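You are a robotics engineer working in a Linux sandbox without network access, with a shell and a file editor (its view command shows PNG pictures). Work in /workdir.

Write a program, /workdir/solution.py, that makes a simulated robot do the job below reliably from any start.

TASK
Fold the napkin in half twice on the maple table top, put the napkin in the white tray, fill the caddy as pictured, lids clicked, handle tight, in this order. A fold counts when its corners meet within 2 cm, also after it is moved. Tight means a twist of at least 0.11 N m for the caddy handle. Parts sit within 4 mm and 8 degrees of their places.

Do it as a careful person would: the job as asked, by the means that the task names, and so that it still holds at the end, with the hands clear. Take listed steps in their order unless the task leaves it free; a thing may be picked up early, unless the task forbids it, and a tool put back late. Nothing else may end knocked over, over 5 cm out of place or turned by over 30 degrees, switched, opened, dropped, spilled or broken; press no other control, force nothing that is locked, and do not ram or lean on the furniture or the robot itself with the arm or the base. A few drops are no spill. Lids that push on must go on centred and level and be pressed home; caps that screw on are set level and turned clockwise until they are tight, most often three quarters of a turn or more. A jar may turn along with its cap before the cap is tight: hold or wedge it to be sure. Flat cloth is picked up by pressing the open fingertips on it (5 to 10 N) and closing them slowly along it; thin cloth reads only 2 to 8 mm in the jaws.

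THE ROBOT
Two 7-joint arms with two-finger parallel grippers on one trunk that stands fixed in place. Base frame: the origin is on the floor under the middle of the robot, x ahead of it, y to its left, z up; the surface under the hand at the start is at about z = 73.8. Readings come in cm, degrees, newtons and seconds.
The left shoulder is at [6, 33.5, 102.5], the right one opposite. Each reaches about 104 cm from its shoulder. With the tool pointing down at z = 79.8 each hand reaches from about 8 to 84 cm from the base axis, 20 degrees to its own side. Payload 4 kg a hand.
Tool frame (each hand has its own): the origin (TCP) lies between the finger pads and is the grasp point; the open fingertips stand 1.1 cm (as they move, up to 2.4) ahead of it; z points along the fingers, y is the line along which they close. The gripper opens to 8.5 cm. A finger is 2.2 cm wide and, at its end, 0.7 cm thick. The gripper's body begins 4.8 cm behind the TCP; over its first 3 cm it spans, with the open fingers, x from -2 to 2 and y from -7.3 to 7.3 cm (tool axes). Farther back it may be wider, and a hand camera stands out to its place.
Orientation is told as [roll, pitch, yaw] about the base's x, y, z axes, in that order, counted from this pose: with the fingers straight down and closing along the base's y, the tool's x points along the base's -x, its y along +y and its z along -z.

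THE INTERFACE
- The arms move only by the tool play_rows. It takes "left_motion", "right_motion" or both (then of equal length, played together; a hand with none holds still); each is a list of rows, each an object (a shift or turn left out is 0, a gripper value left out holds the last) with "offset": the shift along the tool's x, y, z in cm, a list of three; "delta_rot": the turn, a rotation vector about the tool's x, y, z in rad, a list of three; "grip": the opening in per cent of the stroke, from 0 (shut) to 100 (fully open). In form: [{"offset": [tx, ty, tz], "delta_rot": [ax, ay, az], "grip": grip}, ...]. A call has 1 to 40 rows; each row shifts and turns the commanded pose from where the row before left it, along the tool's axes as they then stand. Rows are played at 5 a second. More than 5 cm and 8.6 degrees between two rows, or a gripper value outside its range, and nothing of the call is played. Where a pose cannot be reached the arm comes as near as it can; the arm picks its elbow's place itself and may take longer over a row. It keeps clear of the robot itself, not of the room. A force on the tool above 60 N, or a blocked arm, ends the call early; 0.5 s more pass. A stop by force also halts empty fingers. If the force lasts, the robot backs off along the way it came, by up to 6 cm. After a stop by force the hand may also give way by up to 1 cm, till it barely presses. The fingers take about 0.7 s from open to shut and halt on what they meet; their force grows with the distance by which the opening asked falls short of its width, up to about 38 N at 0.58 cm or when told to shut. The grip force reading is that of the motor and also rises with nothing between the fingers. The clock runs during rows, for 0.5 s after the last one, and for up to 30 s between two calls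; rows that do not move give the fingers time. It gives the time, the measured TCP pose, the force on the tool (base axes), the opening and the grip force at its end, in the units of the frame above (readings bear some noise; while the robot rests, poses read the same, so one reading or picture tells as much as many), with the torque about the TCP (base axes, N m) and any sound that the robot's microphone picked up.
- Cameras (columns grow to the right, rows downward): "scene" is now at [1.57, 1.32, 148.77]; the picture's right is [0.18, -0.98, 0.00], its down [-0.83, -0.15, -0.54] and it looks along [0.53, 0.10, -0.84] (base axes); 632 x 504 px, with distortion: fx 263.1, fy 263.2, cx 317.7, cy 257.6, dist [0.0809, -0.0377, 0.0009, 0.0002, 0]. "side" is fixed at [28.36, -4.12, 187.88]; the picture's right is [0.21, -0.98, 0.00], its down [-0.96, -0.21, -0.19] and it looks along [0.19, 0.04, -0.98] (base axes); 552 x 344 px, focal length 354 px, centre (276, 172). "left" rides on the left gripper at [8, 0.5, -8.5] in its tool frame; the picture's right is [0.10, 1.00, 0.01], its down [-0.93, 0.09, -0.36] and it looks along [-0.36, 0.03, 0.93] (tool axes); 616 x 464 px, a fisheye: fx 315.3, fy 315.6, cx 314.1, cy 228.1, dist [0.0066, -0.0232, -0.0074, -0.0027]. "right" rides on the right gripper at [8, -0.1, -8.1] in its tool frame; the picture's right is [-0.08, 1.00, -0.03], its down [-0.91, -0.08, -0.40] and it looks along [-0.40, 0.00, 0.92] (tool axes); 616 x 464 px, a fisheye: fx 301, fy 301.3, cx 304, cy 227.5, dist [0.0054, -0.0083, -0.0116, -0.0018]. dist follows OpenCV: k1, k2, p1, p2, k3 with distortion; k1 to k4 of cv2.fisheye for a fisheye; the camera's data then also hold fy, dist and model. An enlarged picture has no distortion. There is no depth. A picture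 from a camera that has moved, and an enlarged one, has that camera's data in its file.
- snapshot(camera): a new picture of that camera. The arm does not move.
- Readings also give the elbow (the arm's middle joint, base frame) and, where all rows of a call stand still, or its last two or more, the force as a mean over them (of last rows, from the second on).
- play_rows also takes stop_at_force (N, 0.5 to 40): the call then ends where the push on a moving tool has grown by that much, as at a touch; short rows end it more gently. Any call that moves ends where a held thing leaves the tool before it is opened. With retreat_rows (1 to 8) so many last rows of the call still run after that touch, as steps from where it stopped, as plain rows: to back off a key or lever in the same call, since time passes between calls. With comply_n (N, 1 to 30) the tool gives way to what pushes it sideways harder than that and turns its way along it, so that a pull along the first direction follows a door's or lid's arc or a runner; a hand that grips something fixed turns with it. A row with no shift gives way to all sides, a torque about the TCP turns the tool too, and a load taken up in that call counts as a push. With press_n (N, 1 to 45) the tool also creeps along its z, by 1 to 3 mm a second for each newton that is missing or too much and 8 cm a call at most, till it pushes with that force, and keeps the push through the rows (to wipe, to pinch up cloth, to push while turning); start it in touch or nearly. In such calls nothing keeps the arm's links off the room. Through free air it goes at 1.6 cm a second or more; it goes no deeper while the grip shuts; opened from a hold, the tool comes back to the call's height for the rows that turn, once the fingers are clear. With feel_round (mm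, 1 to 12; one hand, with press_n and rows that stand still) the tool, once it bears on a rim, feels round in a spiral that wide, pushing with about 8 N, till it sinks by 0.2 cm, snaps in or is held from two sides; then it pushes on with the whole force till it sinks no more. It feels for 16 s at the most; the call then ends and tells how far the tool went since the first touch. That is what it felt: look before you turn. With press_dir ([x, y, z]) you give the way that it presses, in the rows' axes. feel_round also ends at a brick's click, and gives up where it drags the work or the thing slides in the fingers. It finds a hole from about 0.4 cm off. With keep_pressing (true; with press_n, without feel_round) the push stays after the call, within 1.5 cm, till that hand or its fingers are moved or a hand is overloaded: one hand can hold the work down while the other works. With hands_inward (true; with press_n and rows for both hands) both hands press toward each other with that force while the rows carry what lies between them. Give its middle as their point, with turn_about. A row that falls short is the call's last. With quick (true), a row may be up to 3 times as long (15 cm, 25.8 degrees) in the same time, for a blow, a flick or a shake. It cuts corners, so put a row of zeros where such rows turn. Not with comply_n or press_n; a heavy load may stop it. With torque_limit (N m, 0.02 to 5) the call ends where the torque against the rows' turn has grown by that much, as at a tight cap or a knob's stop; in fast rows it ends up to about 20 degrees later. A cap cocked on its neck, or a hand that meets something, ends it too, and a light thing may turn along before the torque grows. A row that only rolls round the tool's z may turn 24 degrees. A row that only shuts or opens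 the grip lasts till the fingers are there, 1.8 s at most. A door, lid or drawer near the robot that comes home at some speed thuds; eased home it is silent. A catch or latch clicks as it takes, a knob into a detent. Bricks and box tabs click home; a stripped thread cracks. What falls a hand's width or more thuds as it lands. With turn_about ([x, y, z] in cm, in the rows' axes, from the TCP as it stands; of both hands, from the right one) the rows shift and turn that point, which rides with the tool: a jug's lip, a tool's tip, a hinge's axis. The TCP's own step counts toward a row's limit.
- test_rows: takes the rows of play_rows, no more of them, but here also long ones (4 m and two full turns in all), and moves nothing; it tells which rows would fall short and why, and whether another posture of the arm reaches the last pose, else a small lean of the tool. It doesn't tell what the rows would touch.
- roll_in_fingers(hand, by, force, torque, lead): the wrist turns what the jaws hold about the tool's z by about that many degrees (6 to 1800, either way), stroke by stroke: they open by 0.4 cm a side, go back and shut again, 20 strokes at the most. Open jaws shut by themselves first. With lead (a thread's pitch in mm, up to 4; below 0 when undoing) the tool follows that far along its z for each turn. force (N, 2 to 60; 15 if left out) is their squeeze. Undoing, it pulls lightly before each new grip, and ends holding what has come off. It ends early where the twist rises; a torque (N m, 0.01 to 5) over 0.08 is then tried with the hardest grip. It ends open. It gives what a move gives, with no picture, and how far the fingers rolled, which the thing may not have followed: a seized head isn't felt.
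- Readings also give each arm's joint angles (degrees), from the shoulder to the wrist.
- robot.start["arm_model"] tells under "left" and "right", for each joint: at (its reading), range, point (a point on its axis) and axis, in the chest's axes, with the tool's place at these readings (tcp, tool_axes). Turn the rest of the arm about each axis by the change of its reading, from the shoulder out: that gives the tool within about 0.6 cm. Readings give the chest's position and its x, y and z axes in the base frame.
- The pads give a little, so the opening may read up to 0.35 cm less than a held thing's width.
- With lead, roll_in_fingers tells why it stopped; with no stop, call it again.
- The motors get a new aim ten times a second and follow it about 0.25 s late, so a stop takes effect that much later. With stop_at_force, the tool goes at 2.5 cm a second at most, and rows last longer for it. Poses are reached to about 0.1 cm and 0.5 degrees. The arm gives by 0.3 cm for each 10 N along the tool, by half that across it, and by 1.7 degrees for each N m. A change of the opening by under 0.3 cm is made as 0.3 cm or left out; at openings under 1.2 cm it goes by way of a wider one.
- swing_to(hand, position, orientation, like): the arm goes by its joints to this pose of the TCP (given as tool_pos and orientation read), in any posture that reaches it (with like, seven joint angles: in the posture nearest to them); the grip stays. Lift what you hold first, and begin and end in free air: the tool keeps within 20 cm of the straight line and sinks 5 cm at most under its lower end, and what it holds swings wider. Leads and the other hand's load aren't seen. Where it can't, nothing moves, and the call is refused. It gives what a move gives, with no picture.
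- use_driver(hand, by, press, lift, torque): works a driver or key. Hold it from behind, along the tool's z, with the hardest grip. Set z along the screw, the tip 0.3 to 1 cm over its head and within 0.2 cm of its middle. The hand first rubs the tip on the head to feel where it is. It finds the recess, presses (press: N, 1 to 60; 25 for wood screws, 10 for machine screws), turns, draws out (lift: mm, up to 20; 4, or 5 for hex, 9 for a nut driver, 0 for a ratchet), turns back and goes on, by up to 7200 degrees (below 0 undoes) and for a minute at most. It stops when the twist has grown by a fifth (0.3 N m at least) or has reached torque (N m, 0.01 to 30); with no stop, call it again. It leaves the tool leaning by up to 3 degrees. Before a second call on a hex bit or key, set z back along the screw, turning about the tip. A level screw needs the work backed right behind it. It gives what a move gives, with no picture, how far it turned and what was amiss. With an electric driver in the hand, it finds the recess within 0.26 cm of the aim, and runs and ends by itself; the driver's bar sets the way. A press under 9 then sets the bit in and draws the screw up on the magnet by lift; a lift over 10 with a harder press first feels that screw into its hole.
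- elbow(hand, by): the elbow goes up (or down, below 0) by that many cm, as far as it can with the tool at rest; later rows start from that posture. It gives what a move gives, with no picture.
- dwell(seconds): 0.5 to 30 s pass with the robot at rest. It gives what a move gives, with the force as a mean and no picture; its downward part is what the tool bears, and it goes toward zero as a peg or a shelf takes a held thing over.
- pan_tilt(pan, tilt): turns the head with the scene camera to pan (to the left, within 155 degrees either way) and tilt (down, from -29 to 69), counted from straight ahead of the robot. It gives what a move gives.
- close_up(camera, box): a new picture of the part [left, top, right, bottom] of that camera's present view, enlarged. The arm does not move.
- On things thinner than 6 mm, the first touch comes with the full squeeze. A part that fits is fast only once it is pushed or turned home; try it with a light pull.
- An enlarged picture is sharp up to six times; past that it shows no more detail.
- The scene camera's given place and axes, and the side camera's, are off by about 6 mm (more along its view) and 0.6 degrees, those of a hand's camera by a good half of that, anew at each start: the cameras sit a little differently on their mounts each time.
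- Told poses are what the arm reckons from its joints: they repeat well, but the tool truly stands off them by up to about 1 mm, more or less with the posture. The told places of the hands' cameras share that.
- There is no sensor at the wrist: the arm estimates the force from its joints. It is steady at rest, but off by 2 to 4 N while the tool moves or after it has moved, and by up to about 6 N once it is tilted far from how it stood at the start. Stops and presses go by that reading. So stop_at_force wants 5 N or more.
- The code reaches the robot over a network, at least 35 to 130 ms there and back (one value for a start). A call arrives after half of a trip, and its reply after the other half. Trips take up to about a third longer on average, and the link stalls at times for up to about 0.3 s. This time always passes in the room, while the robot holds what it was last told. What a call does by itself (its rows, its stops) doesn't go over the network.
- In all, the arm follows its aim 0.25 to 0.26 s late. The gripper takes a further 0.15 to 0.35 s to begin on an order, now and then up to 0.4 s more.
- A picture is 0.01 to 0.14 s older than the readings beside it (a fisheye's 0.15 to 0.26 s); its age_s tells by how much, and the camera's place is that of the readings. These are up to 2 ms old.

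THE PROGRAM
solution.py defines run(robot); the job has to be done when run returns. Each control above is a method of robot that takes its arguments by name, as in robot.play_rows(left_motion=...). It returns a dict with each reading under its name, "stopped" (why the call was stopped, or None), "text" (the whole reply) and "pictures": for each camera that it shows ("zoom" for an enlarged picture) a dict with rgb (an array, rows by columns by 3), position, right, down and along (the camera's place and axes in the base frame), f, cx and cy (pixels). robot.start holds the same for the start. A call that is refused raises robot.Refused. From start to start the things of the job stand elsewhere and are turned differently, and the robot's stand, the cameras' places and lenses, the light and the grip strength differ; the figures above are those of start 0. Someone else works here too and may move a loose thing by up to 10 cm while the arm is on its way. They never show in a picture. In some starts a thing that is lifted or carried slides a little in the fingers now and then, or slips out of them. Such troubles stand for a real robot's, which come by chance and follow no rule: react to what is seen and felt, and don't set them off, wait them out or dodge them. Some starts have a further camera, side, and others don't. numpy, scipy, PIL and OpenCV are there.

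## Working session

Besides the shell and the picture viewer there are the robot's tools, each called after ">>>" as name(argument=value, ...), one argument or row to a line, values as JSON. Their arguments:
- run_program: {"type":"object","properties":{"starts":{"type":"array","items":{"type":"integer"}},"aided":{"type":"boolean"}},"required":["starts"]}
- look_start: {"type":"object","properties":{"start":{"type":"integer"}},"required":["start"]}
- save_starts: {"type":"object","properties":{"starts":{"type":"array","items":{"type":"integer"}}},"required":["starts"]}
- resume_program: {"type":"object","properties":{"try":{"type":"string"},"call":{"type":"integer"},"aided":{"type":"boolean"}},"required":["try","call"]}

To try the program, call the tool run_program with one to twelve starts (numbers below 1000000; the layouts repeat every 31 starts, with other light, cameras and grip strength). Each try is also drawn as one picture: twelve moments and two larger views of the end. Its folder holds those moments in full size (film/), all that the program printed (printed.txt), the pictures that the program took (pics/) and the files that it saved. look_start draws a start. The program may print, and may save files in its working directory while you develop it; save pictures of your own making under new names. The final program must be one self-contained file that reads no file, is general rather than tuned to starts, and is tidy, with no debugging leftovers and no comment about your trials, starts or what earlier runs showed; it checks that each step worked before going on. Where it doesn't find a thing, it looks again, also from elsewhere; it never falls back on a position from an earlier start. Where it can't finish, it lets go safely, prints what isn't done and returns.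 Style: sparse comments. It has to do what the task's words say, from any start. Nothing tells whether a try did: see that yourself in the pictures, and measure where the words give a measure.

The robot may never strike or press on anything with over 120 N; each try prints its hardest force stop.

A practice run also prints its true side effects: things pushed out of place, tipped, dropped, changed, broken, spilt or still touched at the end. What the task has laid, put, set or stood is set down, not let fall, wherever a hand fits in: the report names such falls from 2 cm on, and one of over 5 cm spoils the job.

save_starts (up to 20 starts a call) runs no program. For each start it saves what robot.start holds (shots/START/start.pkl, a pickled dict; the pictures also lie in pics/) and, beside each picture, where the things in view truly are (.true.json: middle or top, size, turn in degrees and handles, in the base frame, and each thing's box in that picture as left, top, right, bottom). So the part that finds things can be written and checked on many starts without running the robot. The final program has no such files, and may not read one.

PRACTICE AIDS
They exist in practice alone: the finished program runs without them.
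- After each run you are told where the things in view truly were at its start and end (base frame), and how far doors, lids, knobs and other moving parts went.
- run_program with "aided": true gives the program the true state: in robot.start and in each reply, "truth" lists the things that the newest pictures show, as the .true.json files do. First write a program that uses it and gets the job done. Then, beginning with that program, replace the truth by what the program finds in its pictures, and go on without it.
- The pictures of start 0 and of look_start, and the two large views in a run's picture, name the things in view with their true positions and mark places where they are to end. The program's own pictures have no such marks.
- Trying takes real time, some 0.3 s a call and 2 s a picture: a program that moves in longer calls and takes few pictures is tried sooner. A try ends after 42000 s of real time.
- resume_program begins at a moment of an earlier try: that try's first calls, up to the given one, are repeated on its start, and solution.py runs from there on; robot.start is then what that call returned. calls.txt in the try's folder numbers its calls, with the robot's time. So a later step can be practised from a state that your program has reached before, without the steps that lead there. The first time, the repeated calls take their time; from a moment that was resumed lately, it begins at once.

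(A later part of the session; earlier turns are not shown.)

```bash
cd /workdir && sed -n 1,420p src/i_napkin.py
```

```text
FREE_LENGTH, WHOLE_HEM = 26.4, 30.6
BACK_ARCH = [(18, 8.5), (13, 10.7), (10, 10.7), (7, 9.3), (3.5, 6.5), (0.3, 2.8), (0.3, 0.6), (-0.8, 0.6)]
SCOOP_GAP, STRIP_WIDTH, TRAIL_TURN = 6., 15.7, 85.
RUB = [(0, 0, 1.2), (0.4, 0, 1.8), (-0.4, -0.1, 2.3), (0.4, -0.2, 2.7), (-0.3, -0.1, 2.9), (0, 0.1, 2.9)]
ARCH = [(0.02, 3.8), (0.09, 6.8), (0.19, 9.3), (0.32, 11.2), (0.47, 12.2), (0.61, 12), (0.75, 10.4), (0.89, 7.8), (1, 5.2)]

Pinch = collections.namedtuple('Pinch', 'xy closing gap force anchored')
Hold = collections.namedtuple('Hold', 'worth pinch inward side', defaults=[0])
Takeup = collections.namedtuple('Takeup', 'cost pinches stances')
Track = collections.namedtuple('Track', 'cost poses lag')
Station = collections.namedtuple('Station', 'xy height yaw span pitch tilt slant')


class Missed(Trouble):
    """A pinch came up empty."""


class Slipped(Trouble):
    """A hand lost the cloth."""


def hand_room(first, second, gaps=(0, 0)):
    """The room between the two hands for each pairing of their poses."""
    a, b = (np.array([pos + hand_balls(gap)[:, :3] @ R.T for *_, pos, R in poses]) for poses, gap in zip((first, second), gaps))
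    radii = hand_balls(0)[:, 3]
    return (np.linalg.norm(a[:, None, :, None] - b[None, :, None], axis=-1) - radii - radii[:, None]).min((2, 3))


def crowding(arms, options, gaps, apart=15):
    """A cost for each pairing of the two arms' stances, for hands or forearms that come too near each other."""
    a, b = (np.array([np.linspace(arm.shoulder, pos - WRIST * R[:, 2], 16) for _, pos, R in stances])
            for arm, stances in zip(arms, options))
    forearms = np.linalg.norm(a[:, None, :, None] - b[None, :, None], axis=-1).min((2, 3))
    return 30 * np.maximum(0, 3 - hand_room(*options, gaps)) + 12 * np.maximum(0, apart - forearms)


def holds_cloth(arm):
    return 0.08 <= arm.gap < 2.5


def closing_rows(arm, pinch):
    """Rows that close the fingers slowly; an anchored pinch leaves the finger on its closing side in place."""
    count = max(1, int(arm.gap / 0.5))
    step = arm.axes.T @ at(way(pinch.closing), 0) * pinch.anchored * arm.gap / 2 / count
    gaps = np.linspace(min(arm.gap, STROKE), 0, count + 1)[1:]
    rows = [{'grip': 100 * gap / STROKE, 'offset': (step * bool(i) + [0.01 * (-1) ** i, 0, 0]).tolist()}
            for i, gap in enumerate([*gaps, 0.])]
    return [{}, *rows, {'grip': 0}]


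def extend(tracks, goals, speed):
    """Add equally many poses to each arm's track, up to its goal."""
    count = max(len(arm.path(*goal, tracks[arm][-1], speed)) for arm, goal in goals.items())
    for arm, goal in goals.items():
        tracks[arm] += arm.path(*goal, tracks[arm][-1], rows=count)


class Draper:
    """Pinches the cloth with one hand or both, carries it and lays it down.

    A station gives the point between the hands, the way they face, their distance, their forward lean,
    how much higher the left one is and what share they keep of the lean with which they pinched.
    """

    def __init__(self, site):
        self.site, self.bot = site, site.bot
        self.held, self.grips, self.leans, self.steady, self.blocked_at = {}, {}, {}, [], []
        self.station = self.stuck = None

    def pinch_stances(self, arm, pinch, spins, goal):
        site = self.site
        yaws, leans = tilted([pinch.closing + 90, pinch.closing - 90], range(-50, 51, 5))
        points = at(pinch.xy, site.table.z) + np.outer(1.1 * np.abs(tool(yaws, leans)[:, 2, 0]), UP)
        stances, stroke = [], at(way(pinch.closing), 0) * pinch.anchored * pinch.gap / 2
        for cost, pos, R in site.stances(arm, points, tip_reach(pinch.gap), yaws, leans, pinch.gap, ['napkin']):
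            roll = np.abs(arm.roll_of(pos, R) + spins - wrap(arm.bearing(goal) - arm.bearing(pos, R))).max()
            overreach = max(0, arm.stretch(pos + stroke, R) - STRETCH + 1)
            stances.append(Stance(cost + 3 * max(0, roll - 135) + 30 * overreach, pos, R))
        return stances

    def plan(self, pinches, goal, spin=0.):
        """The best stances for these hands' pinches. Two hands are to end side by side at the goal, one turned by spin."""
        arms, turns = self.bot.arms, np.array([-45, TRAIL_TURN])
        if all(arm in pinches or arm in self.held for arm in arms):
            left, right = (pinches[arm].xy if arm in pinches else arm.tip[:2] for arm in arms)
            spin, turns = wrap(self.site.table.yaw + 90 - heading(left - right)), np.zeros(1)
        options = [self.pinch_stances(arm, pinches[arm], spin - arm.side * turns, goal) if arm in pinches
                   else [Stance(0, arm.pos, arm.axes)] for arm in arms]
        costs = np.add.outer(*([stance.cost for stance in stances] for stances in options))
        costs += crowding(arms, options, [pinches.get(arm, arm).gap for arm in arms])
        best = np.unravel_index(costs.argmin(), costs.shape)
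        is_first = len(pinches) + len(self.held) == 1
        excess = max(norm(goal - arm.shoulder[:2]) for arm in pinches) - 55 if is_first else abs(spin) - 95
        return Takeup(costs.min() + 2 * max(0, excess), pinches,
                      {arm: stances[i] for arm, stances, i in zip(arms, options, best) if arm in pinches})

    def pleat(self, plan):
        """Press the fingertips on the cloth and close them slowly."""
        site = self.site
        for arm, (_, pos, R) in plan.stances.items():
            aside = 3 * arm.side * site.table.leftward * (len(plan.stances) - 1)
            site.travel(arm, arm.within_reach(pos + at(aside, 9), R), R, plan.pinches[arm].gap)
            arm.raise_elbow()
        for height in (6, 0.5):
            self.bot.move_both({arm: (pos + height * UP, R) for arm, (_, pos, R) in plan.stances.items()}, speed=1.5)
        force = max(pinch.force for pinch in plan.pinches.values())
        for _ in range(5):
            if not self.bot.play({arm: closing_rows(arm, pinch) for arm, pinch in plan.pinches.items()}, press_n=force):
                break

    def pinch(self, plan, facing=None):
        self.pleat(plan)
        self.hold(plan, facing)

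    def hold(self, plan, facing=None):
        log('pinched', round(plan.cost), [(arm.name, self.site.table.local(p.xy).round(1).tolist(), arm.gap) for arm, p in plan.pinches.items()])  # DEV
        if not all(holds_cloth(arm) for arm in plan.stances):
            self.let_go(plan.stances)
            raise Missed('the fingers did not catch the napkin')
        self.steady = list(self.held)
        self.take_station([*self.held, *plan.stances], facing)
        is_hem = np.hypot(self.station.span, self.station.tilt) < NAPKIN + 2
        self.held = {arm: turn(UP, 45 * arm.side * is_hem) @ self.grips[arm] for arm in self.steady}
        self.station, self.leans = self.station._replace(slant=1.), {}
        for arm in plan.stances:
            yaw, lean = yaw_and_lean(arm.axes)
            self.leans[arm] = lean * (len(plan.stances) == 1)
            axes = tool(yaw, lean - self.leans[arm])
            self.held[arm] = turn(UP, -self.station.yaw) @ axes
            self.grips[arm] = turn(UP, -(self.station.yaw + 45 * arm.side if facing is None else facing)) @ axes

    def take_station(self, arms, facing):
        tips = np.array([arm.tip for arm in self.bot.arms if arm in arms]) - self.site.table.z * UP
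        middle, across = tips.mean(0), tips[0] - tips[-1]
        yaw = heading(across) - 90 if len(tips) == 2 else facing
        self.station = Station(middle[:2], middle[2], yaw, norm(across[:2]), 0., across[2], 0.)

    def check_hold(self):
        empty = [arm for arm in self.held if not holds_cloth(arm)]
        if empty:
            log('slipped', [arm.name for arm in empty])  # DEV
            self.let_go(empty)
            raise Slipped('the napkin slipped out of the fingers')

    def pose(self, arm, station):
        """A hand's pose at a station. Hands that are close together lean apart."""
        site, outward = self.site, arm.side * way(station.yaw + 90)
        xy, posts = station.xy + station.span / 2 * outward, site.posts(['napkin'])
        below = posts[np.linalg.norm(posts[:, :2] - xy, axis=1) < posts[:, 2] + 1.8, 3]
        height = max([station.height + arm.side * station.tilt / 2, *below + 1.2])
        yaw = site.table.yaw if arm in self.steady else station.yaw
        pitches, banks = (np.ravel(v) for v in np.meshgrid(range(-60, 62, 2), range(-40, 41, 5)))
        swings = Rotation.from_euler('xyz', np.c_[banks, -pitches, np.full(len(banks), yaw)], degrees=True).as_matrix()
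        yaws, leans = yaw_and_lean(swings @ self.held[arm])
        leans = leans + station.slant * self.leans.get(arm, 0)
        stances = site.stances(arm, at(xy, site.level(height)), tip_reach(0), yaws, leans, 0, ['napkin'])
        costs = [stance.cost for stance in stances] + 1.5 * np.abs(pitches - station.pitch) + 2.5 * np.abs(banks)
        if len(self.held) == 2:
            costs += 5 * np.maximum(0, np.interp(station.span, [16, 24, 30], [25, 5, -40]) + leans @ outward)
        return stances[costs.argmin()][1:]

    def carry(self, *changes, speed=2.5):
        """Pass through stations, each given by what differs from the one before."""
        poses = {arm: [(arm.pos, arm.axes)] for arm in self.held}
        for change in changes:
            start, end = self.station, self.station._replace(**change)
            end = end._replace(yaw=start.yaw + wrap(end.yaw - start.yaw))
            legs = int(abs(end.yaw - start.yaw) / 15) + 1
            for share in np.arange(1, legs + 1) / legs:
                self.station = Station(*(a + share * (b - a) for a, b in zip(start, end)))
                extend(poses, {arm: self.pose(arm, self.station) for arm in self.held}, speed)
        if len(poses) == 2:
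            self.keep_apart(poses)
        self.follow(poses)

    def keep_apart(self, tracks):
        """If the hands would meet on their way, the one that has held the cloth longer lets go."""
        room = np.diag(hand_room(*tracks.values()))
        if room.min() < min(-1.1, room[0] - 0.5):
            log('hands would meet', room.round(1))  # DEV
            self.let_go(list(tracks)[:1])
            raise Slipped('the hands hold the napkin too close together')

    def follow(self, tracks):
        """Cloth that settles in the fingers can stop a move; it then goes on from where it is."""
        for _ in range(4):
            stopped = self.bot.play({arm: arm.rows(track[1:]) for arm, track in tracks.items()})
            self.check_hold()
            if not stopped or 'blocked' in stopped:
                break
            done = np.argmin(sum(np.array([norm(pos - arm.pos) for pos, _ in track]) for arm, track in tracks.items()))
            rest, tracks = tracks, {arm: [(arm.pos, arm.axes)] for arm in tracks}
            extend(tracks, {arm: track[done] for arm, track in rest.items()}, 2)
            tracks = {arm: track + rest[arm][done + 1:] for arm, track in tracks.items()}
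        log('carried', [(arm.name, round(norm(arm.pos - t[-1][0]), 1), round(angle_between(arm.axes, t[-1][1]))) for arm, t in tracks.items()]) if any(norm(arm.pos - t[-1][0]) > 1.5 for arm, t in tracks.items()) else 0  # DEV
        amiss = {arm: max(norm(arm.pos - track[-1][0]), angle_between(arm.axes, track[-1][1]) / 9) for arm, track in tracks.items()}
        if max(amiss.values()) > 5:
            self.take_station(self.held, self.station.yaw)
            self.stuck = max(tracks, key=lambda arm: angle_between(arm.axes, tracks[arm][-1][1]) + 3 * amiss[arm])
            raise Trouble('the arms cannot carry the napkin that way')

    def stretch(self, most):
        """Draw the left hand away until the resting right hand feels the cloth pull."""
        left, right = self.bot.arms
        apart, rest = unit(left.tip - right.tip), right.force
        for _ in range(10):
            pull, left_over = (right.force - rest) @ apart, most - norm(left.tip - right.tip)
            if pull > 0.6 or left_over < 0.2:
                break
            if left_over > 3:
                left.shift(apart * left_over, speed=0.3, stop_at_force=5)
            else:
                left.shift(apart * 0.3)
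        log('stretched %.1f -> %.1f pull %.1f' % (self.station.span, norm(left.tip - right.tip), pull), _)  # DEV
        if pull > 2:
            left.shift(apart * (1 - pull) / 12)
        self.station = self.station._replace(xy=(left.tip + right.tip)[:2] / 2, span=norm((left.tip - right.tip)[:2]))

    def shake(self):
        """Swing the hanging cloth from side to side, which throws open its turned edges."""
        swings = 8 * np.sin(np.arange(1, 17) * np.pi / 2)
        path = np.outer([*swings, 0, 0, 0], at(self.site.table.leftward, 0))
        self.bot.play({arm: arm.rows([(arm.pos + step, arm.axes) for step in path]) for arm in self.held}, quick=True)
        self.check_hold()

    def hang(self, side, length, depth=-5):
        """Lift the cloth and let it hang down before the table's front edge.

        A single hand turns the face that it has pinched toward the robot, so that this face comes to lie uppermost again.
        """
        table, start = self.site.table, self.station
        yaw = table.yaw - TRAIL_TURN * sum(arm.side for arm in self.held)
        low = max(start.height, 4 + abs(start.tilt) / 2)
        swung = bool(self.steady) * 0.6 * wrap(table.yaw - start.yaw)
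        self.carry(dict(height=low, span=max(0, start.span - 0.3)), speed=1)
        apart = np.hypot(start.span, start.tilt)
        span = min(NAPKIN, max(self.station.span, min(24, apart - 1), apart - 4))
        near = table.spot(10, side)
        self.carry(dict(height=max(low, length / 2), yaw=start.yaw + swung, xy=0.6 * start.xy + 0.4 * near, tilt=0.7 * start.tilt,
                        pitch=0, slant=0.5 * start.slant),
                   dict(height=length, yaw=yaw, xy=near, tilt=0, span=span, slant=0),
                   dict(height=length + 1, xy=table.spot(depth, side)))

    def drag_in(self, side, depth, height=4.5):
        """Draw the hanging cloth over the table's edge, which keeps its end from folding under."""
        table = self.site.table
        self.carry(dict(xy=table.spot(-5, side), height=height + 0.5))
        self.carry(dict(xy=table.spot(0, side), height=height, pitch=-10),
                   dict(xy=table.spot(6, side), height=height + 1, pitch=-25),
                   dict(xy=table.spot(depth, side), height=height, pitch=-30), speed=1.5)

    def drop_hem(self):
        """Loosen the grip, then open the outer fingers only, so that the hem falls over the table's edge."""
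        bot, inward, gaps = self.bot, at(self.site.table.inward, 0), np.linspace(2, 4, 3)
        self.held = {}
        bot.play({arm: [{'grip': 16}] for arm in bot.arms})
        bot.play({arm: arm.rows([(arm.pos - inward * (gap - 1) / 2, arm.axes) for gap in gaps], gaps) for arm in bot.arms})
        bot.move_both({arm: (arm.within_reach(arm.pos + 8 * UP, arm.axes), None) for arm in bot.arms}, speed=2)

    def let_go(self, arms, ahead=0.):
        arms = list(arms)
        self.held = {arm: axes for arm, axes in self.held.items() if arm not in arms}
        self.bot.play({arm: [{'grip': min(100, 35 + 12 * arm.gap)}, {}] for arm in arms})
        for step, speed in ((at(ahead * way(self.station.yaw if ahead else 0), 2), 1), (8 * UP, 2.5)):
            self.bot.move_both({arm: (arm.within_reach(arm.pos + step, arm.axes), None) for arm in arms}, speed=speed)
        self.site.park(*arms)
        if self.held:
            self.take_station(self.held, self.station.yaw)
        self.steady = []

    def unwind(self, side):
        """Keep the cloth in one hand only, and bring that arm into a fresh posture above the table."""
        site = self.site
        if len(self.held) == 2:
            self.let_go([self.stuck or self.bot.right])
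        for arm in self.held:
            point, facing = at(site.table.spot(8, side), site.level(40)), site.table.yaw - TRAIL_TURN * arm.side
            site.unwind(arm, point, tool(arm.bearing(point) + 180))
            self.take_station([arm], facing)
            self.held[arm], self.steady = tool(yaw_and_lean(arm.axes)[0] - facing), []

    def lay_down(self):
        with contextlib.suppress(Trouble):
            self.carry(dict(height=1.5), speed=1.5)
        if self.held:
            self.let_go(self.held, ahead=2.5)

    def slide(self, middle, spread, stops):
        """Press the open fingertips on the folded cloth and slide it through these places and turns."""
        site, options = self.site, []
        yaws, leans = tilted([spread + 90, spread - 90], range(-30, 31, 5))
        for arm in self.bot.arms:
            legs = [site.stances(arm, at(xy, site.level(0.9)), tip_reach(SCOOP_GAP), yaws + spin,
                                 leans @ turn(UP, -spin)[:2, :2], SCOOP_GAP, ['napkin']) for xy, spin in [(middle, 0), *stops]]
            for stances in zip(*legs):
                rolls = [arm.roll_of(pos, R) for _, pos, R in stances]
                options.append((sum(stance.cost for stance in stances) + 300 * (np.abs(np.diff(rolls)).max() > 180), arm, stances))
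        cost, arm, ((_, pos, R), *stances) = min(options, key=lambda option: option[0])
        log('slide', arm.name, round(cost))  # DEV
        site.park(arm.other)
        site.travel(arm, arm.within_reach(pos + 5 * UP, R), R, SCOOP_GAP)
        arm.move(pos, R, speed=1)
        tracks = {arm: [(pos, R)]}
        for stance in stances:
            extend(tracks, {arm: stance[1:]}, 0.8)
        arm.play([{}] * 7 + arm.rows(tracks[arm]) + [{}] * 2, press_n=8)
        arm.move(arm.within_reach(arm.pos + 6 * UP, arm.axes), speed=1.5)


class Overhang:
    """Corners of the folded napkin that hang over the table's edge, where a hand can take them all by their faces.

    Places on the cloth are told from these corners: along the hem that runs by the table's edge, and across it.
    """

    def __init__(self, draper, arm, corner, facing):
        self.draper, self.site, self.bot = draper, draper.site, draper.bot
        self.arm, self.corner, self.yaw = arm, corner, facing - 90 * arm.side
        self.frame = np.array([way(self.yaw), way(facing)])

    def stance(self):
        """The pose that has the lower finger beneath the corners."""
        arm, table = self.arm, self.site.table
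        start = self.corner + self.BITE * self.frame[0]
        spot = start - self.frame[1] * (table.local(start)[0] + 1.8) / (self.frame[1] @ table.inward)
        splay, lean, roll = np.array(list(itertools.product(range(5, 31, 5), range(50, 76, 5), range(-20, 31, 10)))).T
        headings = table.yaw + arm.side * (splay - 90)
        yaws, leans = headings - arm.side * (90 + roll), (way(headings) * lean).T
        points = at(spot, table.z - 3.1) + arm.side * SCOOP_GAP / 2 * tool(yaws, leans)[..., 1]
        stances = self.site.stances(arm, points, tip_reach(SCOOP_GAP), yaws, leans, SCOOP_GAP, ['napkin'], way(headings).T * 58)
        starts = np.array([self.run_up(pos, R) for _, pos, R in stances])
        room = self.site.clearance(starts, tool(yaws, leans), SCOOP_GAP, ['napkin'])
        crouch = np.array([[CROUCH - arm.stretch(p + 4 * UP, R) for p in (pos, start)] for (_, pos, R), start in zip(stances, starts)])
        costs = [stance.cost for stance in stances] + np.maximum(0, crouch) @ (80, 30)
        costs += 0.3 * (splay + np.abs(roll)) + 80 * np.maximum(0, 0.5 - room) + 20 * np.maximum(0, STAND_FRONT + 7 - starts[:, 0])
        return stances[costs.argmin()]._replace(cost=costs.min())

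    @staticmethod
    def run_up(pos, R):
        return pos - at(6 * unit(R[:2, 2]), 0)

    def footprint(self):
        return self.corner + list(itertools.product(np.linspace(0, self.LENGTH, 17), range(0, 17, 2))) @ self.frame

    def cost(self):
        cramp = max(0, 2.5 - self.site.room_at(self.footprint(), ['napkin']).min())
        return self.stance().cost + 25 * cramp + 15 * sum(max(0, 5 - norm(self.corner - xy)) for xy in self.draper.blocked_at)

    def claims(self):
        """The room that the hand and the cloth need here, as balls."""
        (_, pos, R), hand = self.stance(), hand_balls(SCOOP_GAP)
        return np.vstack([np.c_[origin + hand[:, :3] @ R.T, hand[:, 3] + 1] for origin in (pos, self.run_up(pos, R))]
                         + [(*xy, self.site.table.z, 2.) for xy in self.footprint()])

    def reach_beneath(self, pos, R):
        arm, site, before = self.arm, self.site, self.run_up(pos, R)
        poses = site.route(arm, before + 4.5 * UP, R, SCOOP_GAP)
        arm.play(arm.rows(poses[:len(poses) // 2 + 1], SCOOP_GAP))
        arm.raise_elbow()
        site.travel(arm, before + 4.5 * UP, R, SCOOP_GAP)
        arm.move(before, R, speed=2, settle=2)
        if all(arm.move(pos, R, speed=1, stop_at_force=force) for force in (10, 15, 20)) or norm(arm.pos - pos) > 0.8:
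            arm.move(before, R, speed=1)
            arm.move(before + 4.5 * UP, R)
            raise Trouble('the hand met something on its way beneath the corners')

    def take(self):
        """Lift the corners on the lower finger, rubbing along the hem so that they flatten on it, and close."""
        arm, site = self.arm, self.site
        _, pos, R = self.stance()
        try:
            self.reach_beneath(pos, R)
        except Trouble:
            self.draper.blocked_at.append(self.corner)
            raise
        track = {arm: [(pos, R)]}
        for ahead, inward, up in RUB:
            extend(track, {arm: (pos + at(ahead * self.frame[0] + inward * site.table.inward, up), R)}, 0.6)
        arm.play(arm.rows(track[arm]))
        corners(site, 'beneath')  # DEV
        gaps = np.linspace(SCOOP_GAP, 0, 9)
        poses = [(arm.pos - R @ [0, arm.side * (SCOOP_GAP - gap) / 2, tip_reach(gap) - tip_reach(SCOOP_GAP)], R) for gap in gaps]
        arm.play(arm.rows(poses, [*gaps[1:], 0]) + [{'grip': 0}])
        corners(site, 'taken %.1f,%.1f,%.1f:' % (*site.table.local(arm.tip), arm.tip[2] - site.table.z))  # DEV
        if not self.THICKNESS < arm.gap < 2.5:
            self.release([arm])
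            raise Missed('the fingers did not catch all of the overhanging corners')
        arm.shift(1.2 * UP, speed=0.6)

    def release(self, arms):
        """Draw the fingers off the cloth's end, which then falls forward."""
        self.draper.held = {}
        self.bot.play({arm: [{'grip': min(100, 15 + 12 * arm.gap)}] for arm in arms})
        tracks = {arm: arm.path(arm.within_reach(arm.pos - 4 * arm.axes[:, 2], arm.axes), rows=6) for arm in arms}
        self.bot.play({arm: arm.rows(track, np.linspace(2, 4.5, 6)) for arm, track in tracks.items()})
        self.bot.move_both({arm: (arm.within_reach(arm.pos + 6 * UP, arm.axes), None) for arm in arms})


class Turner(Overhang):
    """Turns the overhanging end of the once folded napkin over onto the other end."""

    LENGTH, THICKNESS, SKEW, OVERHANG, BITE = NAPKIN, 0.175, 9., 2.9, 2.3
    LEAN, SHORT, ACROSS = 50., (6.6, 5.1), (0.2, -1.0)

    def side_hems(self):
        """Where the side hems pass while the first fold is made."""
        return self.corner + list(itertools.product((0, NAPKIN), range(0, 31, 2))) @ np.array([self.frame[0], self.site.table.inward])

    def cost(self):
        ends = {self.arm: (NAPKIN - 3, 1), self.arm.other: (NAPKIN - 4, STRIP_WIDTH)}
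        far = sum(max(0, norm(self.corner + end @ self.frame - arm.shoulder[:2]) - 66) for arm, end in ends.items())
        tight = max(0, 2 - self.site.room_at(self.side_hems(), ['napkin', 'tray', 'caddy']).min())
        pinch, goal = self.crease_hold()
        hold = min(stance.cost for stance in self.draper.pinch_stances(self.arm.other, pinch, np.zeros(1), goal))
        far += max(0, norm(goal - self.arm.other.shoulder[:2]) - 55)
        return super().cost() + hold + 2 * far + 40 * tight

    def claims(self):
```

```bash
cd /workdir && sed -n 420,760p src/i_napkin.py
```

```text
    def claims(self):
        return np.vstack([super().claims()] + [(*xy, self.site.table.z, 2.) for xy in self.side_hems()])

    def crease_hold(self):
        pinch = Pinch(self.corner + (1.75, STRIP_WIDTH - 0.8) @ self.frame, self.yaw, 4.7, 10, True)
        return pinch, pinch.xy + 26 * self.frame[0]

    def carry(self, goals):
        """Move both hands' fingertips over an arch to their goals, leaning back more and more."""
        site, arms = self.site, self.bot.arms
        tracks = {arm: [(arm.pos, arm.axes)] for arm in arms}
        tweaks = np.array(list(itertools.product(range(-15, 16, 5), repeat=2)))
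        for share, height in ARCH:
            options, costs = [], []
            for arm in arms:
                yaw, lean = yaw_and_lean(arm.axes)
                tip = at(arm.tip[:2] + share * (goals[arm] - arm.tip[:2]), site.level(height))
                yaws = np.full(len(tweaks), yaw + min(1, 2 * share) * wrap(self.yaw + 90 - yaw, 180))
                lean = lean + share * (((-40, 15) if arm is self.arm else (-self.LEAN, 0)) @ self.frame - lean)
                leans = yaw_and_lean(tracks[arm][-1][1])[1] + tweaks
                options.append(site.stances(arm, tip, tip_reach(0), yaws, leans, 3 * share, ['napkin'], lean))
                costs.append([stance.cost for stance in options[-1]])
            costs = np.add.outer(*costs) + crowding(arms, options, (0, 0), 0)
            best = np.unravel_index(costs.argmin(), costs.shape)
            extend(tracks, {arm: stances[i][1:] for arm, stances, i in zip(arms, options, best)}, 1.8)
        log('arc', round(costs.min()), [(self.frame @ yaw_and_lean(t[-1][1])[1]).round().tolist() for t in tracks.values()])  # DEV
        self.draper.follow(tracks)

    def turn_over(self, target):
        arm, other = self.arm, self.arm.other
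        self.take()
        bites = {arm: (-self.SHORT[0], (arm.tip[:2] - self.corner) @ self.frame[1] + self.ACROSS[0]), other: (-self.SHORT[1], STRIP_WIDTH + self.ACROSS[1])}
        arm.shift(at(1.1 * self.frame[1], 0))
        try:
            pinch, goal = self.crease_hold()
            self.draper.pleat(self.draper.plan({other: pinch}, goal))
            log('pull'); self.site.look_at_cloth(self.corner + (NAPKIN / 2, 8) @ self.frame); snapshot(self.site)  # DEV
            self.draper.held = dict.fromkeys(self.bot.arms, TOOL_DOWN)
            self.draper.check_hold()
            with contextlib.suppress(Trouble):
                self.carry({hand: target + bite @ self.frame for hand, bite in bites.items()})
            corners(self.site, 'over')  # DEV
        finally:
            self.release([hand for hand in self.bot.arms if hand.gap < 2.5])


class Tower(Overhang):
    """Tows the twice folded napkin by its four corners over the rim into the tray.

    It follows like a trailer whose axle lies a little behind its middle.
    """

    LENGTH, THICKNESS, SKEW, OVERHANG, BITE = NAPKIN / 2, 0.255, 25., 3.7, 2.8
    MIDDLE, AXLE = 11.3, 16.

    def bends(self, first, last, way_in):
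        """The corners' places and headings along two arcs of these radii and the line that joins them, or None."""
        facing = self.yaw - 135
        hubs = self.corner - spun((self.AXLE, first), facing), self.site.tray.xy - spun((self.AXLE - self.MIDDLE, last), way_in)
        slant = (last - first) / norm(hubs[1] - hubs[0])
        if abs(slant) > 1:
            return None
        straight = facing - (facing - heading(hubs[1] - hubs[0]) - np.degrees(np.arcsin(slant))) % 360
        yaws = np.linspace(facing, straight, 9), np.linspace(straight, straight - (straight - way_in) % np.copysign(360, last), 9)
        arcs = [hub + spun((self.AXLE, radius), arc).T for hub, radius, arc in zip(hubs, (first, last), yaws)]
        spots = np.vstack(arcs)
        walked = np.r_[0, np.cumsum(np.linalg.norm(np.diff(spots, axis=0), axis=1))]
        steps = np.linspace(0, walked[-1], int(walked[-1] / 2))
        return np.array([np.interp(steps, walked, values) for values in (*spots.T, np.hstack(yaws))]).T

    def outlines(self, poses):
        """Points round the napkin at each pose; the first four lie on its leading edges."""
        offsets = self.MIDDLE * np.array([(-1, 1), (-1, -1), (-0.6, 0.6), (-0.6, -0.6), (-1.5, 0.5), (-1.5, -0.5), (-2, 0), (0, 0)])
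        return np.stack([poses[:, :2] + spun(offset, poses[:, 2]).T for offset in offsets], 1)

    def snags(self, poses):
        """A cost for edges that would tuck under: they may meet nothing but the tray, and that only after the corners."""
        site, outlines = self.site, self.outlines(poses)
        outside = np.cumsum(site.in_tray(poses[:, :2], -0.5)) == 0
        room = min(site.room_at(outlines, ['napkin', 'tray']).min(), site.room_at(outlines[outside, :4], ['napkin']).min(initial=9))
        overhang = -site.table.local(outlines)[..., 0].min()
        return 40 * max(0, 1.5 - room) + 4 * max(0, 4 - room) + 8 * max(0, overhang - 4)

    def landing(self, grip, pose):
        """The cost of holding the corners at a pose, and how far the hand then best lags behind their turn."""
        (yaw, lean), options = yaw_and_lean(grip), []
        tip = at(pose[:2] - 3 * way(pose[2]), self.site.level(1.8))
        for lag in range(0, 91, 30):
            spin = pose[2] - self.yaw + 135 + lag
            leans = np.outer(np.arange(-35, 46, 10), way(heading(lean) + spin))
            stance = self.site.stance(self.arm, tip, tip_reach(0), np.full(len(leans), yaw + spin), leans, 3., ['napkin'], leans[-1])
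            options.append((stance.cost + 0.5 * lag, lag))
        return min(options)

    def track(self):
        tracks, grip = [], self.stance().axes
        for way_in in self.site.tray.yaw + np.arange(45, 360, 90):
            strain, lag = self.landing(grip, at(self.site.tray.xy + self.MIDDLE * way(way_in), way_in))
            for first, last in itertools.product((1, 4, 8), (-22, -14, 14, 22)):
                poses = self.bends(first, last, way_in)
                if poses is not None:
                    effort = 1.5 * len(poses) + 0.2 * np.abs(np.diff(poses[:, 2])).sum() + 10 / first + 200 / abs(last)
                    tracks.append(Track(strain + effort + self.snags(poses), poses, lag))
        return min(tracks, key=lambda track: track.cost)

    def cost(self):
        return super().cost() + self.track.cost

    def claims(self):
        return np.vstack([super().claims()] + [(*xy, self.site.table.z, 2.) for xy in np.vstack(self.outlines(self.track.poses))])

    def tow(self):
        arm, draper, (_, poses, lag) = self.arm, self.draper, self.track
        self.take()
        yaw, lean = yaw_and_lean(arm.axes)
        draper.take_station([arm], heading(-lean))
        draper.station = draper.station._replace(pitch=-norm(lean))
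        draper.held, draper.steady = {arm: tool(yaw - draper.station.yaw)}, []
        spins = poses[:, 2] - poses[0, 2]
        spots = poses[:, :2] + spun(arm.tip[:2] - self.corner, spins).T
        raised = np.minimum(1, np.cumsum(self.site.in_tray(spots, 7.)) / 2)
        yaws = draper.station.yaw + spins + lag * np.cumsum(raised) / raised.sum()
        log('track', round(_), lag, self.site.table.local(spots[[0, len(spots) // 2, -1]]).round().tolist(), spins[[len(spots) // 2, -1]].round())  # DEV
        try:
            self.pursue(spots, yaws, 15 * raised - 60, np.r_[raised[:-2], 0.6, 0.2])
        finally:
            self.release([arm])

    def pursue(self, spots, yaws, pitches, raised):
        """Pass along the track and watch the tray. If it moves, follow it, and higher, in case the cloth has caught its rim."""
        site, tray, done, rise = self.site, self.site.tray, 0, 2.7
        for _ in range(16):
            stations = [dict(xy=xy, yaw=yaw, pitch=pitch, height=1.3 + rise * up)
                        for xy, yaw, pitch, up in zip(spots, yaws, pitches, raised)]
            self.draper.carry(*stations[done:done + 3], speed=1.2)
            done += 3
            site.look_at_tray()
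            if norm(site.tray.xy - tray.xy) > 1.5:
                log('tray moved', site.tray.xy - tray.xy, done, len(spots))  # DEV
                spots, tray, rise = spots + site.tray.xy - tray.xy, site.tray, min(rise + 2, 7)
                done = min(np.linalg.norm(spots - self.arm.tip[:2], axis=1).argmin() + 2, len(spots) - 1)
            if done >= len(spots):
                break


class Folder:
    """Spreads the napkin, folds it twice and lays it in the tray."""

    def __init__(self, picker):
        self.picker, self.site, self.draper = picker, picker.site, Draper(picker.site)
        self.hidden, self.moved = self.site.cloth.spots[::40], set()
        self.misses, self.merits, self.hems_taken = [], dict.fromkeys(self.site.bot.arms, 0), 0
        self.folds, self.foldings, self.place, self.corners_toward = 0, 0, None, 0.
        self.claims = self.claim_room()

    def lane(self):
        """How far from the table's end the spread napkin best fits between the caddy and the tray."""
        site, table = self.site, self.site.table
        posts = site.posts(['napkin', *site.parts])
        depth, side = table.local(posts).T
        middles = np.arange(table.local(site.caddy.xy)[1], table.local(site.tray.xy)[1], 0.5)
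        overlap = np.maximum(0, NAPKIN / 2 + 2.5 + posts[:, 2] - np.abs(side - middles[:, None]))
        weights = np.interp(depth, [14, 19, 32, 38], [7, 1, 0.6, 0])
        return middles[np.argmin((overlap * weights).max(1) - 0.001 * middles)]

    def intrusion(self, name, spots, claims):
        """How far a part at each of these spots reaches into the lane or into claimed room."""
        kind, (depth, side) = KINDS[name[0]], self.site.table.local(spots).T
        aside = np.linalg.norm(np.array(spots)[:, None, :2] - claims[:, :2], axis=2) - kind.radius
        apart = np.hypot(np.maximum(0, aside), np.maximum(0, claims[:, 2] - self.site.level(kind.height)))
        return np.maximum((claims[:, 3] - apart).max(1), np.minimum(side - self.lane() + NAPKIN / 2 + 4, 40 - depth))

    def strays(self, claims):
        """The parts that lie in the way."""
        return [name for name, part in self.site.parts.items() if self.intrusion(name, part_posts(name, part), claims).max() > 0]

    def claim_room(self):
        """The room for taking up overhanging corners, where that is easy and few parts have to make way."""
        cleared = copy.copy(self.site)
        cleared.parts = {}
        return np.vstack([self.place_for(kind, Draper(cleared), lambda place: 12 * len(self.strays(place.claims()))).claims()
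                          for kind in (Turner, Tower)])

    def put_aside(self, name):
        def wanted(spots):
            margin = 2.5 if name[0] == 'shaker' else 1
            return -20 * np.maximum(0, self.intrusion(name, spots, self.claims) + margin) - 0.05 * self.site.table.local(spots)[:, 1]

        self.moved.add(name)
        self.picker.move(name, *self.picker.free_spot(name, wanted))

    def effort(self, name):
        """How hard a part is to grip; a low one with cloth close round it may be half covered."""
        part, cloth = self.site.parts[name], self.site.cloth
        around = np.sum(np.linalg.norm(cloth.spots - part.xy, axis=1) < 3.5) * cloth.cell ** 2
        return min(grip.cost for grip in self.picker.grips(name, part)) + 15 * around * (name[0] != 'shaker')

    def clear_lane(self):
        """Move the parts aside that can be gripped; true when none is left in the way or hidden."""
        if self.picker.name:
            self.picker.recover()
        while self.moved:
            with contextlib.suppress(Trouble):
                name = self.moved.pop()
                if not self.site.state_of(name):
                    self.picker.search(name)
        if len(self.site.parts) == 2 * len(WELLS) + 1:
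            self.hidden = self.hidden[:0]
        for _ in range(12):
            costs = {name: self.effort(name) for name in self.strays(self.claims)}
            log('strays', {title(n): round(c) for n, c in costs.items()}) if costs else 0  # DEV
            if not costs or min(costs.values()) > 70:
                break
            try:
                self.picker.persist(self.put_aside, min(costs, key=costs.get), tries=2)
            except Trouble:
                self.picker.recover()
                return False
        log('parts', len(self.site.parts), len(self.hidden)) if len(self.site.parts) < 9 else 0  # DEV
        return not self.strays(self.claims) and len(self.hidden) < 8

    def is_free(self, spots):
        site = self.site
        by_rim = site.in_tray(spots, 0.) & ~site.in_tray(spots, -5.)
        return (site.room_at(spots, ['napkin']) > 0.8) & ~by_rim & (site.table.local(spots)[:, 0] > 2.4)

    def tips(self):
        """Pinches across the cloth's outermost points, the thinnest being worth the most."""
        cloth, tips = self.site.cloth, []
        spots = cloth.footprint()[::5]
        free = spots[self.is_free(spots)]
        for end in free[np.unique(np.argmax(free @ way(np.arange(0, 360, 15)), axis=0))] if len(free) else []:
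            xy = free[np.linalg.norm(free - end, axis=1) < 5.5].mean(0)
            area = 5 * cloth.cell ** 2 * np.sum(np.linalg.norm(spots - end, axis=1) < 6)
            if all(norm(xy - other.pinch.xy) > 1 for other in tips):
                tips.append(Hold(35 - area, Pinch(xy, heading(end - xy) + 90, 5.4, 14, False), heading(xy - end)))
        return tips

    def hem_holds(self):
        border = self.site.cloth.border
        plainness = ndimage.minimum_filter1d(border.plainness, 3, mode='wrap')
        return [Hold(30 * plain - 5, Pinch(xy + 0.85 * way(yaw + 90), yaw, 5.6, 14, False), yaw + 90)
                for xy, yaw, plain in zip(border.xy, border.yaw, plainness) if plain > 0.55]

    def corner_hold(self, corner, edge, slant=0):
        """A pinch on one of a corner's hems, far enough from the corner to leave that uncreased."""
        border, toward, side = self.site.cloth.border, corner.yaw + 90 * edge, 2 * edge - 1
        xy = corner.xy + spun((5.95, -0.85 * side), toward) - 2.35 * way(toward + side * slant)
        plainness = border.plainness[np.linalg.norm(border.xy - xy - 0.5 * way(toward), axis=1).argmin()]
        return Hold(20 + 60 * plainness - slant, Pinch(xy, toward + side * slant, 4.7, 14, True), corner.yaw + 45, side)

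    def ply_holds(self):
        """Light pinches well inside the cloth, which take its upper ply alone and so undo a fold."""
        spots = self.site.cloth.inner_spots()
        return [Hold(150 if self.folds else -100, Pinch(spots[np.argmax(spots @ way(yaw))], yaw + 45, 4.5, 7, False), yaw + 180)
                for yaw in self.site.table.yaw + np.array([135, -135])]

    def holds(self, arm):
        """Where a hand pinches next: best at a corner next to the one that is held, else at the cloth's trailing end.

        The cloth only hangs flat if each hand has the hem that is to be its side hem.
        """
        site, holds = self.site, self.tips() + self.hem_holds() + self.ply_holds()
        holder = arm.other if arm.other in self.draper.held else None
        for corner, edge in itertools.product(site.cloth.corners, (0, 1)):
            hold = self.corner_hold(corner, edge)
            gain = 20 if hold.side == arm.side else -40
            if holder and hold.side == arm.side:
                gain += np.interp(norm(holder.tip - at(corner.xy, site.table.z)), [16, 24, 30], [0, 40, 70])
            holds.append(hold._replace(worth=hold.worth + gain))
        spots = np.array([hold.pinch.xy for hold in holds])
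        flaws = sum(60 * (np.linalg.norm(spots - miss, axis=1) < 2.5) for miss in self.misses) + 400 * ~self.is_free(spots)
        if holder:
            apart = np.linalg.norm(spots - holder.tip[:2], axis=1)
            too_near = (apart < 15) | ((holder.tip[:2] - spots) @ site.table.inward < 0)
            flaws = flaws + 2.5 * site.table.local(spots)[:, 0] + np.abs(apart - 27) + 500 * too_near
        return sorted((hold._replace(worth=hold.worth - flaw) for hold, flaw in zip(holds, flaws)), key=lambda hold: -hold.worth)

    def plan(self, left, right):
        return self.draper.plan(dict(zip(self.site.bot.arms, (left, right))), self.site.table.spot(8, self.lane()))

    def take_corner(self):
        """Pinch the napkin with a free hand; false if it offers no hold."""
        site, draper, goal = self.site, self.draper, self.site.table.spot(8, self.lane())
        holder, self.misses = next(iter(draper.held), None), []
        for harder in (0, 3, 3, 4):
            options = []
            for arm, hold in [(arm, hold) for arm in site.bot.arms if arm is not holder for hold in self.holds(arm)]:
                if all(-hold.worth < option[0] for option in options):
                    spin = wrap(site.table.yaw + 180 - hold.inward) + 90 * arm.side
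                    plan = draper.plan({arm: hold.pinch._replace(force=hold.pinch.force + harder)}, goal, spin)
                    options.append((plan.cost - hold.worth, arm, plan, hold))
            cost, arm, plan, hold = min(options, key=lambda option: option[0], default=[np.inf] * 4)
            if cost > 250:
                break
            log('take', round(cost), plan.pinches[arm][2:], 'proper' * (hold.side == arm.side))  # DEV
            if holder and not self.misses:
                draper.carry(dict(xy=draper.station.xy + 2.5 * unit(plan.pinches[arm].xy - draper.station.xy)))
            try:
                draper.pinch(plan, hold.inward + 90 * arm.side)
                self.merits[arm] = 50 * (hold.side == arm.side)
                return True
            except Missed:
                self.misses.append(plan.pinches[arm].xy)
                self.glance() if holder else self.look()
        return False

    def take_hem(self):
        """Pinch two neighbouring corners at once, where they lie free. A slanting pinch lets a hand lean out farther."""
        corners, options = self.site.cloth.near_corners(), []
        for slants in itertools.product((0, 15, 30), repeat=2) if corners else ():
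            pinches = [self.corner_hold(*place).pinch._replace(force=15 + 2 * self.hems_taken)
                       for place in zip(corners, (1, 0), slants)]
            if self.is_free(np.array([pinch.xy for pinch in pinches])).all():
                options += [(plan.cost + 2 * sum(slants), plan) for plan in (self.plan(*pinches), self.plan(*pinches[::-1]))]
        _, plan = min(options, key=lambda option: option[0], default=(0, None))
        if plan and plan.cost < 140:
            with contextlib.suppress(Missed):
                self.draper.pinch(plan)
        return bool(self.draper.held)

    def draw_in(self, side, depth, height):
        """Pull the napkin along the lane until all of it, or a corner for the free hand, is on the table."""
        table, held = self.site.table, self.draper.held
        for _ in range(7):
            self.glance()
            tail = table.local(self.site.cloth.spots)[:, 0].min()
            if tail > 0.8 or len(held) == 1 and self.holds(next(iter(held)).other)[0].worth > 80:
                break
            depth += (2 if len(held) == 2 else 3.5) - tail
            depth, height = min(depth, 31), height + max(0, depth - 31) / 0.7
            self.draper.carry(dict(xy=table.spot(depth, side), height=height), speed=1.5)

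    def trail(self, first, last):
        """Let the napkin hang from one hand and draw it over the table's edge along the lane."""
        table, lane = self.site.table, self.lane()
        channel = table.spot(0, lane + first)[0] - STAND_FRONT
        self.draper.hang(lane + first, 44, -np.clip(channel - 2, 4, 8))
        self.draper.carry(dict(height=34), dict(xy=table.spot(4, lane + first), height=24),
                          dict(xy=table.spot(14, lane + (first + last) / 2), height=14),
```

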